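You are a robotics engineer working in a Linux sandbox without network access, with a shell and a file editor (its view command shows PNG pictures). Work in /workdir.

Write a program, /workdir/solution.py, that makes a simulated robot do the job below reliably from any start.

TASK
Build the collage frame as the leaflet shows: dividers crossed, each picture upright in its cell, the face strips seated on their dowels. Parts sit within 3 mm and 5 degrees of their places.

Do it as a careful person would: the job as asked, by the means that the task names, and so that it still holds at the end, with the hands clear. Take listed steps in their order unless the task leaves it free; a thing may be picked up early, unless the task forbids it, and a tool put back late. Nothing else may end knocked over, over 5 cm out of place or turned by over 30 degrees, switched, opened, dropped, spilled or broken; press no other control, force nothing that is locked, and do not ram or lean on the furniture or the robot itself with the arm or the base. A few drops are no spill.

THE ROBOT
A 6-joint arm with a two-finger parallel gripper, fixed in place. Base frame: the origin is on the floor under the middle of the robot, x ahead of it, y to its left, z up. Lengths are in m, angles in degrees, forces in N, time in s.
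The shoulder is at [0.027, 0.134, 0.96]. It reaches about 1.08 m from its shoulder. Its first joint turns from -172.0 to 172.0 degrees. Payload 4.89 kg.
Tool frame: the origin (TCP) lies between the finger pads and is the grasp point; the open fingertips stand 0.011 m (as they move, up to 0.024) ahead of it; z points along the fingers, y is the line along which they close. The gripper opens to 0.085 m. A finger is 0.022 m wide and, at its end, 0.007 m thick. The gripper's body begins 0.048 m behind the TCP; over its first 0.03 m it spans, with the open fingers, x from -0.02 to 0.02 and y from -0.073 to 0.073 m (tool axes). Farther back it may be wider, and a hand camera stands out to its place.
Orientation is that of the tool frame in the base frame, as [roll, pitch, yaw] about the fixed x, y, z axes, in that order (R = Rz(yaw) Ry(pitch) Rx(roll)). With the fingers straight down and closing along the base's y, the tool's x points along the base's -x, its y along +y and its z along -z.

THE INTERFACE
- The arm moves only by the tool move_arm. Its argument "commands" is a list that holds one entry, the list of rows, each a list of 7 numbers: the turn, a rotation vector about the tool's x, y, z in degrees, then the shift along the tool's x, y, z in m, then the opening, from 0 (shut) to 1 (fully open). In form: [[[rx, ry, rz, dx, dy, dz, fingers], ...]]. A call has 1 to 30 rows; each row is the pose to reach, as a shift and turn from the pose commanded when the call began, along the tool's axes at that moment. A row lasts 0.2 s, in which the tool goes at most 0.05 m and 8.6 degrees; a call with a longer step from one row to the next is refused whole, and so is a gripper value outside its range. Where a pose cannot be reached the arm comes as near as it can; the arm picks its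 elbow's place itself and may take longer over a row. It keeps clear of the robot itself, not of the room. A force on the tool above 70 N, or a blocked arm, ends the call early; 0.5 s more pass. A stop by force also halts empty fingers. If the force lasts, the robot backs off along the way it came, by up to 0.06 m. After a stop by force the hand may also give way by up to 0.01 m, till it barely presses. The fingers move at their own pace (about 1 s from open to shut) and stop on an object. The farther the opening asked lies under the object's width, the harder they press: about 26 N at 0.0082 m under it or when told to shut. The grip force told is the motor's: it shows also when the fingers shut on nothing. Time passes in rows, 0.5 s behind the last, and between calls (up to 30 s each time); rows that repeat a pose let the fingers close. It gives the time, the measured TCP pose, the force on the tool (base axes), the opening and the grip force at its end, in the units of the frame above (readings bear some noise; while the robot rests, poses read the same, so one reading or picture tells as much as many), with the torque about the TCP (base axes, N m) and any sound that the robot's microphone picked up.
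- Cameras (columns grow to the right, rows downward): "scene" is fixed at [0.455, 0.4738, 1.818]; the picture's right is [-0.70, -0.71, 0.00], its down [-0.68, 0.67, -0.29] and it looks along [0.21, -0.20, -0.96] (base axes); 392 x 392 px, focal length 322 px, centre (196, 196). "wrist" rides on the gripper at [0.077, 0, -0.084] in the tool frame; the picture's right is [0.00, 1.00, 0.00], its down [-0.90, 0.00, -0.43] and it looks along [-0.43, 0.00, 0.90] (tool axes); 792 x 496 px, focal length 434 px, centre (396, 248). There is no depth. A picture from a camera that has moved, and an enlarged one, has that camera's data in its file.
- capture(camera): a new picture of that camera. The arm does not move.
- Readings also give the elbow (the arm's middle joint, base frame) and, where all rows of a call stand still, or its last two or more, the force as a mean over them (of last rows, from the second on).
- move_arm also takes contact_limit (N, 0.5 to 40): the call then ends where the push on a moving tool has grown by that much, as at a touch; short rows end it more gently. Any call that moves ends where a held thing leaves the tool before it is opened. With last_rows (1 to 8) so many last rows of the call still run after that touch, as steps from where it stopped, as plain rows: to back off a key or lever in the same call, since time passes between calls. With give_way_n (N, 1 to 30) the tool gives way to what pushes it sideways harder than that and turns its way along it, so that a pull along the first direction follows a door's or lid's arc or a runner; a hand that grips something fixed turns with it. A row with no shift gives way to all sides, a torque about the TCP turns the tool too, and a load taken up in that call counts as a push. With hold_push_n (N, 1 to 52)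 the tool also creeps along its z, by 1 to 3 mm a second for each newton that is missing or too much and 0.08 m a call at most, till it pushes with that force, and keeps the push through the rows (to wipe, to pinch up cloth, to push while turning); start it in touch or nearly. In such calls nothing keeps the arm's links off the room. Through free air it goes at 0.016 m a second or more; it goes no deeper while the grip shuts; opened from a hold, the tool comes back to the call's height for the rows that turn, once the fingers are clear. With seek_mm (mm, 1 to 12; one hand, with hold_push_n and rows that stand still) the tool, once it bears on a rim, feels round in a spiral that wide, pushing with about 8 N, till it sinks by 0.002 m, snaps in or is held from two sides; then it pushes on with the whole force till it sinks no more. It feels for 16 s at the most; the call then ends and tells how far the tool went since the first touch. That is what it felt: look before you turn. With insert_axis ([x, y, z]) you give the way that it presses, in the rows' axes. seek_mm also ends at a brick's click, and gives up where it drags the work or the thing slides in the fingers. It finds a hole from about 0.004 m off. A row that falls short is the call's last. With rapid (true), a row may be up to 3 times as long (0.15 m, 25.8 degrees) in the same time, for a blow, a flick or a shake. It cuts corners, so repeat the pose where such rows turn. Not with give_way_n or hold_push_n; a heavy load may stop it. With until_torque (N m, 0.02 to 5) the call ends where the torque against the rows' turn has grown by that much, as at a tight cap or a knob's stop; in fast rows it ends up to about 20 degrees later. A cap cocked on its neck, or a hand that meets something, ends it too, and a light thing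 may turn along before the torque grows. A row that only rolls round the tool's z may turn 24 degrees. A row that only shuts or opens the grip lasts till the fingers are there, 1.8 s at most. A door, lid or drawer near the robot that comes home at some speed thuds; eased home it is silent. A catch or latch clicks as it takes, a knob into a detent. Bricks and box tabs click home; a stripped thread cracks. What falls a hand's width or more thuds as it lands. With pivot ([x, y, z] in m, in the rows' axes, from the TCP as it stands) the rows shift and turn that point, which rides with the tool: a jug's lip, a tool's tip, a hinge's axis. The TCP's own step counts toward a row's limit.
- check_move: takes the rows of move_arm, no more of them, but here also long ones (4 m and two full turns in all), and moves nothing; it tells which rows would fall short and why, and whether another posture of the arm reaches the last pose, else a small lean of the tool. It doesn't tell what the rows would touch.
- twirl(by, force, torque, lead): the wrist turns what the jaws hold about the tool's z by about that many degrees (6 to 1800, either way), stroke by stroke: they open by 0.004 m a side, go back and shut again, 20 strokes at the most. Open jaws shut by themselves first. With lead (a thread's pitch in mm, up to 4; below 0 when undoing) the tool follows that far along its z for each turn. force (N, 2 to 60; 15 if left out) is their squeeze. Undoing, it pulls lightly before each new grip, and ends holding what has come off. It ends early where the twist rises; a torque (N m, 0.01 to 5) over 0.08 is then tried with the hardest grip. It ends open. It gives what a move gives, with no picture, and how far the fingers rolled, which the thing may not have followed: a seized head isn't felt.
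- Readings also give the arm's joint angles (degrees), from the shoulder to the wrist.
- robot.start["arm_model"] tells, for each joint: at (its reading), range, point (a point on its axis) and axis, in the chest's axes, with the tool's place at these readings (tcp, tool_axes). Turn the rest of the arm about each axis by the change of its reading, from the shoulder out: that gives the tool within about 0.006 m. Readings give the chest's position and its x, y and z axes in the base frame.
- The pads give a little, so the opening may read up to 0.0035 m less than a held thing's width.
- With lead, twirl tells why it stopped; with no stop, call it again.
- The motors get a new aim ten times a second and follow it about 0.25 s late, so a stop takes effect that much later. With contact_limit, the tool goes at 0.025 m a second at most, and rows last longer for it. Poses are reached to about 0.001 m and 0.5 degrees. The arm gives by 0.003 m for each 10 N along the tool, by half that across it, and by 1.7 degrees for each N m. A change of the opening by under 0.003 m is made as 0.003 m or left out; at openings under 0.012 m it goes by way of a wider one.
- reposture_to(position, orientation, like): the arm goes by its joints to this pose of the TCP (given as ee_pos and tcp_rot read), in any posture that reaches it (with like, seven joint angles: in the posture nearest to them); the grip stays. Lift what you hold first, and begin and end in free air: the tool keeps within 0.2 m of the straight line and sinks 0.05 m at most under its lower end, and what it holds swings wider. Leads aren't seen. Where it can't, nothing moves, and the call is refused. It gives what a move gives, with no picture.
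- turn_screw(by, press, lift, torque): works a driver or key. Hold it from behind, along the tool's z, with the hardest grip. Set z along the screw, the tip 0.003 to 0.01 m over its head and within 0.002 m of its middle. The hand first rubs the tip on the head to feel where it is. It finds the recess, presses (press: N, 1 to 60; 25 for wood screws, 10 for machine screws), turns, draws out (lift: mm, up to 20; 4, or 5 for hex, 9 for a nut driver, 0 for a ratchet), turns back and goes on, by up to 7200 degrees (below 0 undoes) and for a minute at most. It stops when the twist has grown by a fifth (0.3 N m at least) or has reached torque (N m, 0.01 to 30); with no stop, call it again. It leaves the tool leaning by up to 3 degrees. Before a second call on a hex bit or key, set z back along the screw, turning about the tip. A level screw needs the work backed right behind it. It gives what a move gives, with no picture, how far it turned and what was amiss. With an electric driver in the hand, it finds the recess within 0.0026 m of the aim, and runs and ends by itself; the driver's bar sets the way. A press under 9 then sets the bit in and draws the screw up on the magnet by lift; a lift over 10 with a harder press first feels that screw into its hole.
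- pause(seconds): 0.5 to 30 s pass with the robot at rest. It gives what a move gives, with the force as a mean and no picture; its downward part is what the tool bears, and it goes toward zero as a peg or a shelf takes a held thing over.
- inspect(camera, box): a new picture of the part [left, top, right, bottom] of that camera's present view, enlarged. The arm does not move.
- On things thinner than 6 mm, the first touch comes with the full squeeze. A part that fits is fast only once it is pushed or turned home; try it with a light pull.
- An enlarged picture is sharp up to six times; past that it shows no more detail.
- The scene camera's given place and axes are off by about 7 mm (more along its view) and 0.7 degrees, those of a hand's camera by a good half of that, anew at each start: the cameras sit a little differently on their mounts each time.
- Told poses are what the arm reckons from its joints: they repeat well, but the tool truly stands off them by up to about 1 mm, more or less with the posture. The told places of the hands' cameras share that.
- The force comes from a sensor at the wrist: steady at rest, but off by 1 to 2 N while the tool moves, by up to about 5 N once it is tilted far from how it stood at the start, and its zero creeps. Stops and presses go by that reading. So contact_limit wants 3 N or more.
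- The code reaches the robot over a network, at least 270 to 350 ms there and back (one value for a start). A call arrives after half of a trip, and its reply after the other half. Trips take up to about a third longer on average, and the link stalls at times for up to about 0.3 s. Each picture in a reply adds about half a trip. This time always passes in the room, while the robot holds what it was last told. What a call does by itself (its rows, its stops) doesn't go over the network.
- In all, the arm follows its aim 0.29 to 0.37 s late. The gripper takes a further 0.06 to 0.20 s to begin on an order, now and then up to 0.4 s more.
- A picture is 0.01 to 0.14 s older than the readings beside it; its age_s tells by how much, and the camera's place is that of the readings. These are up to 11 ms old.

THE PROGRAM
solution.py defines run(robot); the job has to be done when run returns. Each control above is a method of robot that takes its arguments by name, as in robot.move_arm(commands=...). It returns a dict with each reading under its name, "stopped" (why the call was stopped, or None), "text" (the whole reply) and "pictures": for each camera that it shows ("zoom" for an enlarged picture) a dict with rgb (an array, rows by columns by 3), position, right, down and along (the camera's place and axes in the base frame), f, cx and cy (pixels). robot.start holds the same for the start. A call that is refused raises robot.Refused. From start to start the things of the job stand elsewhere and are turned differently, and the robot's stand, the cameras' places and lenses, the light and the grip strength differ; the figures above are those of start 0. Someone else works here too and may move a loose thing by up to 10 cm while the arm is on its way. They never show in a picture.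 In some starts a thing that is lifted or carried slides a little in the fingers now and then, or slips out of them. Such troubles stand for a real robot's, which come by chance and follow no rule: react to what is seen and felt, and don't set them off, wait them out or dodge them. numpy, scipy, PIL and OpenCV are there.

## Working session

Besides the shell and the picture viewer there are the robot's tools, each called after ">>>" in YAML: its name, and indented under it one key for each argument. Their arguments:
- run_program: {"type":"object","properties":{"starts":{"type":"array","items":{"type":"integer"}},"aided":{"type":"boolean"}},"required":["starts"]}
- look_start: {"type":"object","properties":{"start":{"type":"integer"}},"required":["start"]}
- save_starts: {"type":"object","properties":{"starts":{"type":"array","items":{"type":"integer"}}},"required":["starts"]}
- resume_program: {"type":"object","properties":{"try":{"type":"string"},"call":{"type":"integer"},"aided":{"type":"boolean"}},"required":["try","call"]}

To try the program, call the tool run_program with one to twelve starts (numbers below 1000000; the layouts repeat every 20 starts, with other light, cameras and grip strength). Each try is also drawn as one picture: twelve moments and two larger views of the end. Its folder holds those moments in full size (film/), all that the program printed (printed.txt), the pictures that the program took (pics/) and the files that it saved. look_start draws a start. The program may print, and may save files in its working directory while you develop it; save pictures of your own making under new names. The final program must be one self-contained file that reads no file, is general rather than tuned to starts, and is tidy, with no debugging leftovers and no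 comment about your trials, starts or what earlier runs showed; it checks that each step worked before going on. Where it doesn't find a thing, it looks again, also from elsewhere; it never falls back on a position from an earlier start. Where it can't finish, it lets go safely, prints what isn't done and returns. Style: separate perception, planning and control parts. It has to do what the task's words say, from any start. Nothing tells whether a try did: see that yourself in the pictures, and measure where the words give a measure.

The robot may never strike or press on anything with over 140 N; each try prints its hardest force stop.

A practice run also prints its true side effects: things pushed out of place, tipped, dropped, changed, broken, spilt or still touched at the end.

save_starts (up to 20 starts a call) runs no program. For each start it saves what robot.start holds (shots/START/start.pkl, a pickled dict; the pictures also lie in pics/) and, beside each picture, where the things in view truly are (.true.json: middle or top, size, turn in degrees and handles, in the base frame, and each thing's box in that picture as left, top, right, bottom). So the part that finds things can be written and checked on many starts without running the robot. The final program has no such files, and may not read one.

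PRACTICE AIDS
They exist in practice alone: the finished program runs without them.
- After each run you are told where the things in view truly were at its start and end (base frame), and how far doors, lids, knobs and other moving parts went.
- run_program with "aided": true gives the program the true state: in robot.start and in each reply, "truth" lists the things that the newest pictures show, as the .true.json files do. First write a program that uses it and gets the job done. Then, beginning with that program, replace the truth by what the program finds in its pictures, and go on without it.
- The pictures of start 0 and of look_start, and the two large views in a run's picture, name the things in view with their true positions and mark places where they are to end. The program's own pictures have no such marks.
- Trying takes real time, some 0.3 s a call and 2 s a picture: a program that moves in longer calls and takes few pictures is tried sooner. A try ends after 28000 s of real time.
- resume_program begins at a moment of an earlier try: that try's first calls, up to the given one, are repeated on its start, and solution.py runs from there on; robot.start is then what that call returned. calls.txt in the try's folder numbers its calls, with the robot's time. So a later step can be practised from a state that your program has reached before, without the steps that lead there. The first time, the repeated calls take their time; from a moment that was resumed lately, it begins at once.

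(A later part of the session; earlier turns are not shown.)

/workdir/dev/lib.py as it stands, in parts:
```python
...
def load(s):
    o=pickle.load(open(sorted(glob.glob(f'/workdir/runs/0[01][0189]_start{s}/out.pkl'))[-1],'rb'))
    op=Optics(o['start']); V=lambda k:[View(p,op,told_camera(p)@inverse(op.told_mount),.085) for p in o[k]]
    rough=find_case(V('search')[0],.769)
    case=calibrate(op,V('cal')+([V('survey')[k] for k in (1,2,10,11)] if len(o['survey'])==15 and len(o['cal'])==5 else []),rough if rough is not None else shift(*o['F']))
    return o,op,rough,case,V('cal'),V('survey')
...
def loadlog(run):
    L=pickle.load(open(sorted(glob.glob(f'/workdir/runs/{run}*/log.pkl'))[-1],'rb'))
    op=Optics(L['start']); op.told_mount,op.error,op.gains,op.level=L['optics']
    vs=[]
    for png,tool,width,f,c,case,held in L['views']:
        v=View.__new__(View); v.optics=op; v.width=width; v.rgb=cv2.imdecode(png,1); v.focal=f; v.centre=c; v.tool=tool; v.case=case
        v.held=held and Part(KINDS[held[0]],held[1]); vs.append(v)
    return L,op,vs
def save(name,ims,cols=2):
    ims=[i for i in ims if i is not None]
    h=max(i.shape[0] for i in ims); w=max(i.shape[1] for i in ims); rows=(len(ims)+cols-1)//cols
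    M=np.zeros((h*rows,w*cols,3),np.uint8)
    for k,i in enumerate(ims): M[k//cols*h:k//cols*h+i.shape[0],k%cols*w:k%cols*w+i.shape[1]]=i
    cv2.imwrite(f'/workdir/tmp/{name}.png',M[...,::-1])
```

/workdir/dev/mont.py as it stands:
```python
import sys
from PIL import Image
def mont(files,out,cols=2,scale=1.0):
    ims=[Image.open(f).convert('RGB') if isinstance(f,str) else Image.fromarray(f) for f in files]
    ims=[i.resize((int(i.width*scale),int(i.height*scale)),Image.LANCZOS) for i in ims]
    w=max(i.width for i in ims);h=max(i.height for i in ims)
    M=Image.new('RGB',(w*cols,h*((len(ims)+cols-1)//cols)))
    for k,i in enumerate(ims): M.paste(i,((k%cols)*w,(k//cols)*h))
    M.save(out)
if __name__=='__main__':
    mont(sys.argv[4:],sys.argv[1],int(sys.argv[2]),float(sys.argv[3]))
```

```bash
cd /workdir && ls runs | tail -3 && cat dev/p3c_find.py && python3 - <<'E'
import pickle
s=pickle.load(open('/workdir/shots/7/start.pkl','rb')); print(s['arm_model']['range'])
E
```

```text
017_start7
018_start7
019_start7
# ======================================================================================
# Perception: finding the loose parts
# ======================================================================================

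CELL = 2 * MM
GOOD_FIT, SURE_FIT = 0.58, 0.85


def top_view(views, layer, bench, level, without=None):
    """A layer of the views, averaged on a level plane of the bench; known parts are left out."""
    x, y = np.meshgrid(np.arange(*BENCH_X, CELL), np.arange(*BENCH_Y, CELL))
    points = apply(bench.case, np.stack([x, y, np.full_like(x, level)], -1))
    known = [solid for part in bench.parts(without) for solid in part.solids]
    total, weight = np.zeros(x.shape, np.float32), np.zeros(x.shape, np.float32)
    for view in views:
        pixels = view.project(points)
        seen = sample(view.clear * (1 - view.silhouette(known, grow=2)), pixels)
        total += seen * sample(cv2.blur(getattr(view, layer), (2, 2)), pixels)
        weight += seen
    return total / np.maximum(weight, 1.0)


def bench_pose(bench, pixel, level, heading):
    x, y = np.array([BENCH_X[0], BENCH_Y[0]]) + np.asarray(pixel) * CELL
    return bench.case @ shift(x, y, level) @ turn(Z, heading)


def bar_seeds(image, length, width, flank, count):
    """The best places of a dark bar in a top view, each as (strength, pixel, heading)."""
    side = int(np.hypot(*image.shape))
    long, wide, far = int(length / CELL), max(int(width / CELL), 2), int(flank / CELL)
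    found = []
    for heading in np.arange(0, 180, 2.0):
        matrix = cv2.getRotationMatrix2D((image.shape[1] / 2, image.shape[0] / 2), heading, 1.0)
        matrix[:, 2] += (side - np.array(image.shape[::-1])) / 2
        turned = cv2.warpAffine(image, matrix, (side, side))
        inside, beyond = cv2.blur(turned, (long | 1, wide | 1)), cv2.blur(turned, (7, wide | 1))
        score = (inside - 0.4 * (np.roll(inside, far, 0) + np.roll(inside, -far, 0))
                 - 0.1 * (np.roll(beyond, long // 2 + 7, 1) + np.roll(beyond, -long // 2 - 7, 1)))
        for _ in range(count):
            _, strength, _, (column, row) = cv2.minMaxLoc(score)
            if strength < 0.25:
                break
            found.append((strength, cv2.invertAffineTransform(matrix) @ (column, row, 1), heading))
            score[max(row - far, 0):row + far, max(column - long // 2, 0):column + long // 2] = 0
    seeds = []
    for seed in sorted(found, key=lambda s: -s[0]):
        offsets = [((seed[1] - pixel) @ [1, 1j] * np.exp(-1j * np.radians(heading)), seed[2] - heading)
                   for _, pixel, heading in seeds]
        if not any(abs(o.real) < long / 2 and abs(o.imag) < far and abs(np.sin(np.radians(a))) < 0.4 for o, a in offsets):
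            seeds.append(seed)
    return seeds[:count]


def marks_support(views, kind, p, others):
    """Evidence for a bar's way up: light through its notches, or its gilt bead and its dowels in sight."""
    if kind.family == "divider":
        points = np.array([(x + dx * MM, 0, kind.notch_side * z * MM)
                           for x in kind.marks for dx in both(0.8) for z in (2.5, 3.5, 4.5, 5.5)])
    else:
        reach = kind.size[0] / 2 - 0.03
        points = [(x, (BEAD[0] + 0.4) * MM, (BEAD[1] + 0.5) * MM) for x in np.linspace(-reach, reach, 40)]
        points = np.array(points + [(x, DOWEL_Y * MM, z * MM) for x in kind.marks for z in np.linspace(-17, -12, 8)])
    support = 0.0
    for view in views:
        eye, world = apply(inverse(p), view.eye), apply(p, points)
        seen = view.shows(world) & ~hidden(view.eye, world, others, until=0.98)
        if kind.family == "divider":
            seen &= ~hidden(eye, points, kind.shape.solids, margin=0.6 * MM, until=np.inf)
            support += 1.5 * np.sum(1 - 2 * sample(view.darkness, view.project(world))[seen])
        else:
            seen &= ~hidden(eye, points, kind.shape.solids[:2], margin=0.2 * MM)
            support += np.sum(2.5 * sample(cv2.dilate(view.gold, np.ones((3, 3))), view.project(world))[seen] - 1)
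    return support


def facing(views, kind, p, most):
    """Those views that show the most of a part at p, the nearer ones first."""
    points = apply(p, kind.shape.outline[::5])
    shares = [view.shows(points).mean() / np.sqrt(np.linalg.norm(view.eye - p[:3, 3])) for view in views]
    return [views[k] for k in np.argsort(shares)[::-1][:most] if shares[k] > 0.25]


def settled(part, supports):
    """1 if the part touches what it lies on, less if it floats or is sunk in."""
    rest = supports.clearance(apply(part.pose, part.kind.shape.outline))
    return ramp(abs(rest), 6 * MM, 2 * MM)


ACROSS = twists(y=spread(12, 1.5), z=spread(12, 2), yaw=spread(3, 0.75))
ALONG = twists(x=spread(24, 1.5))
CLOSER = twists(y=spread(2, 1), z=spread(2, 1), roll=spread(12, 6), pitch=spread(4, 1), yaw=spread(0.5, 0.5))
STANCES = {"divider": [turn(X, roll) for roll in (0, 78, 102)],
           "strip": [turn(Z, way) @ turn(X, roll) for way in (0, 180) for roll in (0, 35, -25, -47, 90, 180, -147)]}


def judge_bar(views, kind, guess, others, reaches=(2.5, 1.2, 0.6)):
    """Fits a divider or strip. Returns (merit, pose)."""
    fit = fit_shape(views, kind.shape, "dark", guess, leeway(5, 4, 4, 8, 3, 3), reaches, others)
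    ways = [fit.pose, fit.pose @ turn(X, 180)] if kind.family == "divider" else [fit.pose]
    marks = [np.clip(marks_support(views, kind, p, others) / max(len(fit.hits), 100), -0.3, 0.3) + 0.01 * p[2, 2]
             for p in ways]
    return fit.quality * min(fit.matched / 60, 1.0) + 0.6 * max(marks), ways[np.argmax(marks)]


def fit_bar(views, kind, seed, others, supports):
    """The best pose of a divider or strip near the seed, however it lies. Returns (merit, pose)."""
    views, rough, found = facing(views, kind, seed, 6), [], []
    for stance in STANCES[kind.family]:
        p = search_shape(views[:4], kind.shape, "dark", seed @ stance, (ACROSS, ALONG, CLOSER), others, inverse(stance))
        rough.append(judge_bar(views[:4], kind, p, others, (2.5,)))
    for merit, p in sorted(rough, key=lambda r: -r[0])[:3]:
        if merit > 0.25:
            p = search_shape(views, kind.shape, "dark", p, (ALONG, CLOSER), others)
            merit, p = judge_bar(views, kind, p, others)
        found.append((merit * (0.5 + 0.5 * settled(Part(kind, p), supports)), p))
    return max(found, key=lambda r: r[0])


def overlap(a, b):
    """Whether two parts are taken to fill the same space."""
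    line = np.outer(np.linspace(-0.45, 0.45, 19), a.kind.size * X)
    local = np.abs(apply(inverse(b.pose) @ a.pose, line))
    return np.mean(np.all(local < b.kind.size / 2 + [0, 2.5 * MM, 2.5 * MM], 1)) > 0.3


def find_bars(views, bench):
    """Adds those of the missing dividers and strips that the views show to the bench's loose parts."""
    searches = {"strip": ((-3, -14), 0.016, 0.028, 0.025), "divider": ((-13, -25, 2), 0.004, 0.016, 0.0)}
    for family, (levels, width, flank, mitre) in searches.items():
        for _ in range(2):
            wanted = [place.kind for place in bench.missing() if place.kind.family == family]
            others, supports, fits = bench.solids(), bench.supports(), []
            for level in levels if wanted else ():
                image = top_view(views, "darkness", bench, level * MM)
                for kind in dict.fromkeys(wanted):
                    for _, pixel, heading in bar_seeds(image, kind.size[0] - mitre, width, flank, len(wanted) + 2):
                        seed = bench_pose(bench, pixel, level * MM, heading)
                        if not any(k is kind and m > SURE_FIT and overlap(Part(kind, seed), Part(kind, p)) for m, p, k in fits):
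                            fits.append((*fit_bar(views, kind, seed, others, supports), kind))
            taken = bench.parts()
            for merit, p, kind in sorted(fits, key=lambda f: -f[0]):
                part = Part(kind, p, merit=merit)
                if merit > GOOD_FIT and not any(overlap(part, other) for other in taken):
                    taken.append(part)
                    if kind in wanted:
                        wanted.remove(kind)
                        bench.loose.append(part)


def skyline_contrast(views, p, skyline):
    """How much paler the face of a block at p is above this skyline than below it, in the best view."""
    x = np.linspace(-24, 24, 25)
    y = np.interp(x, *np.transpose(skyline))
    gap_y = 3.2 * np.hypot(1, np.gradient(y, x))
    points = apply(p, np.array([np.column_stack([x, y + s * gap_y, np.full_like(x, 9)]) for s in both(1)]) * MM)
    best = 0.0
    for view in views:
        seen = view.shows(points).all(0)
        if seen.sum() > 14 and unit(view.eye - p[:3, 3]) @ p[:3, 2] > 0.3:
            below, above = sample(view.colour, view.project(points)).min(-1)[:, seen]
            best = max(best, np.mean(np.clip((above - below) / (above + 20), -0.2, 0.35)))
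    return best


def block_hue(views, p):
    """The hue (degrees) and brightness of a block's most colourful patches, or None if it has none."""
    grid = np.array(list(itertools.product(np.linspace(-0.9, 0.9, 11), repeat=3)))
    points = apply(p, grid / np.abs(grid).max(1, keepdims=True).clip(0.1) * 0.92 * BLOCK.size / 2)
    colours = np.vstack([sample(view.colour, view.project(points))[view.shows(points)] for view in views])
    hue, saturation, value = cv2.cvtColor(colours[None].astype(np.float32) / 255, cv2.COLOR_RGB2HSV)[0].T
    strong = (saturation > 0.22) & (value > 0.08)
    if strong.sum() < 0.25 * len(hue) or strong.sum() < 50:
        return None
    strong &= saturation >= np.median(saturation[strong])
    middle = np.angle(np.mean(np.exp(1j * np.radians(hue[strong]))), deg=True)
    return middle + np.median((hue[strong] - middle + 180) % 360 - 180), np.percentile(value[strong], 60)


def read_block(views, p):
    """Tells which picture a block at p is and turns the pose to fit it. Returns (part, doubt) or None."""
    colour = block_hue(views, p)
    if colour is None:
        return None
    turns = [p @ flip for flip in (np.eye(4), turn(Z, 180), turn(X, 180), turn(Y, 180))]
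    readings = []
    for picture in PICTURES:
        doubt = abs((colour[0] - picture.hue + 180) % 360 - 180) / 12
        if picture.name in ("orange", "brown"):
            doubt += ramp(colour[1], 0.35, 0.6) if picture.name == "brown" else ramp(colour[1], 0.6, 0.35)
        if doubt < 3:
            contrasts = [skyline_contrast(views, q, picture.skyline) for q in turns]
            facing = [max(unit(view.eye - q[:3, 3]) @ q[:3, 2] for view in views) for q in turns]
            way = np.argmax(contrasts) if max(contrasts) > 0.07 else np.argmin(facing)
            readings.append((Part(BLOCK, turns[way], picture), doubt - 5 * max(contrasts)))
    return min(readings, key=lambda r: r[1], default=None)


def block_seeds(image, count):
    """The best places of a block in a top view of vivid colours, each as (pixel, heading)."""
    image = closed(image, 0.016 / CELL)
    grid = np.arange(-22, 23) * CELL
    headings, scores = np.arange(0, 180, 10), []
    for heading in headings:
        local = (grid + 1j * grid[:, None]) * np.exp(-1j * np.radians(heading))
        beyond = np.maximum(np.abs(local.real) - BLOCK.size[0] / 2, np.abs(local.imag) - BLOCK.size[1] / 2)
        inside, ring = beyond < 0, (beyond > 3 * MM) & (beyond < 9 * MM)
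        scores.append(cv2.filter2D(image, -1, inside / inside.sum() - 0.6 * ring / ring.sum()))
    best, way = np.max(scores, 0), np.argmax(scores, 0)
    for _ in range(count):
        _, strength, _, pixel = cv2.minMaxLoc(best)
        if strength > 0.12:
            yield pixel, headings[way[pixel[::-1]]]
            cv2.circle(best, pixel, int(0.035 / CELL), 0.0, -1)


def fit_block(views, seed, others, supports):
    """The best pose of a block near the seed, lying flat or else standing on a side. Returns (merit, pose)."""
    views = facing(views, BLOCK, seed, 6)
    slack, found = leeway(8, 8, 4, 9, 9, 12), []
    flat = [turn(Z, heading) for heading in (0, -15, 15, 90)]
    aside = [shift(x * MM, y * MM) @ turn(Z, heading) for x, y in ((9, 0), (-9, 0), (0, 9), (0, -9)) for heading in (0, 90)]
    upended = [turn(Z, heading) @ stance for heading in range(0, 180, 30)
               for stance in (shift(z=0.013) @ turn(X, 90), shift(z=0.019) @ turn(Y, 90))]
    for stances in (flat, aside + [turn(Z, 45), turn(Z, -45)], upended):
        rough = [fit_shape(views[:4], BLOCK.shape, "colour", seed @ stance, slack, (9, 6, 3, 2), others) for stance in stances]
        for fit in sorted(rough, key=lambda f: f.quality)[-2:]:
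            fit = fit_shape(views, BLOCK.shape, "colour", fit.pose, slack, (5, 2.5, 1.2, 0.6), others)
            rest = settled(Part(BLOCK, fit.pose), supports)
            found.append((fit.quality * min(fit.matched / 60, 1.0) * (0.5 + 0.5 * rest), fit.pose))
        if not 0.2 < max(merit for merit, _ in found) < GOOD_FIT + 0.15:
            break
    return max(found, key=lambda f: f[0])


def find_blocks(views, bench):
    """Adds those of the missing picture blocks that the views show to the bench's loose parts."""
    wanted = [place.picture for place in bench.missing() if place.picture]
    if not wanted:
        return
    others, supports, readings = bench.solids(), bench.supports(), []
    for pixel, heading in block_seeds(top_view(views, "vivid", bench, MAT + 14 * MM), len(wanted) + 8):
        seed = bench_pose(bench, pixel, MAT + 8 * MM, heading)
        rises = (0, 10, 21) if supports.clearance(apply(seed, BLOCK.shape.outline)) < -4 * MM else (0,)
        merit, p = max((fit_block(views, raised(seed, rise * MM), others, supports) for rise in rises), key=lambda f: f[0])
        reading = read_block(views, p) if merit > GOOD_FIT - 0.08 else None
        if reading:
            readings.append((reading[1] - 4 * merit, replace(reading[0], merit=merit)))
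    for doubt, part in sorted(readings, key=lambda r: r[0]):
        if doubt < -1.5 and part.picture in wanted and not any(overlap(part, other) for other in bench.parts()):
            wanted.remove(part.picture)
            bench.loose.append(part)


[[-170.0, 170.0], [-95.0, 112.0], [0.0, 0.0], [2.0, 164.0], [-66.0, 273.0], [-170.0, 170.0], [-175.0, 175.0]]
```

```bash
cd /workdir && cat > /tmp/a.py <<'E'
exec(open('/workdir/dev/lib.py').read())
L,op,vs=loadlog('019')
save('a',[vs[24].rgb,vs[25].rgb])
E
python3 /tmp/a.py; sed -n 52,60p runs/019*/calls.txt
```

```text
52 128.4 s capture
53 131.8 s move_arm
54 134.3 s move_arm
55 136.2 s move_arm
56 136.6 s capture
57 140.0 s move_arm
58 142.7 s move_arm
```

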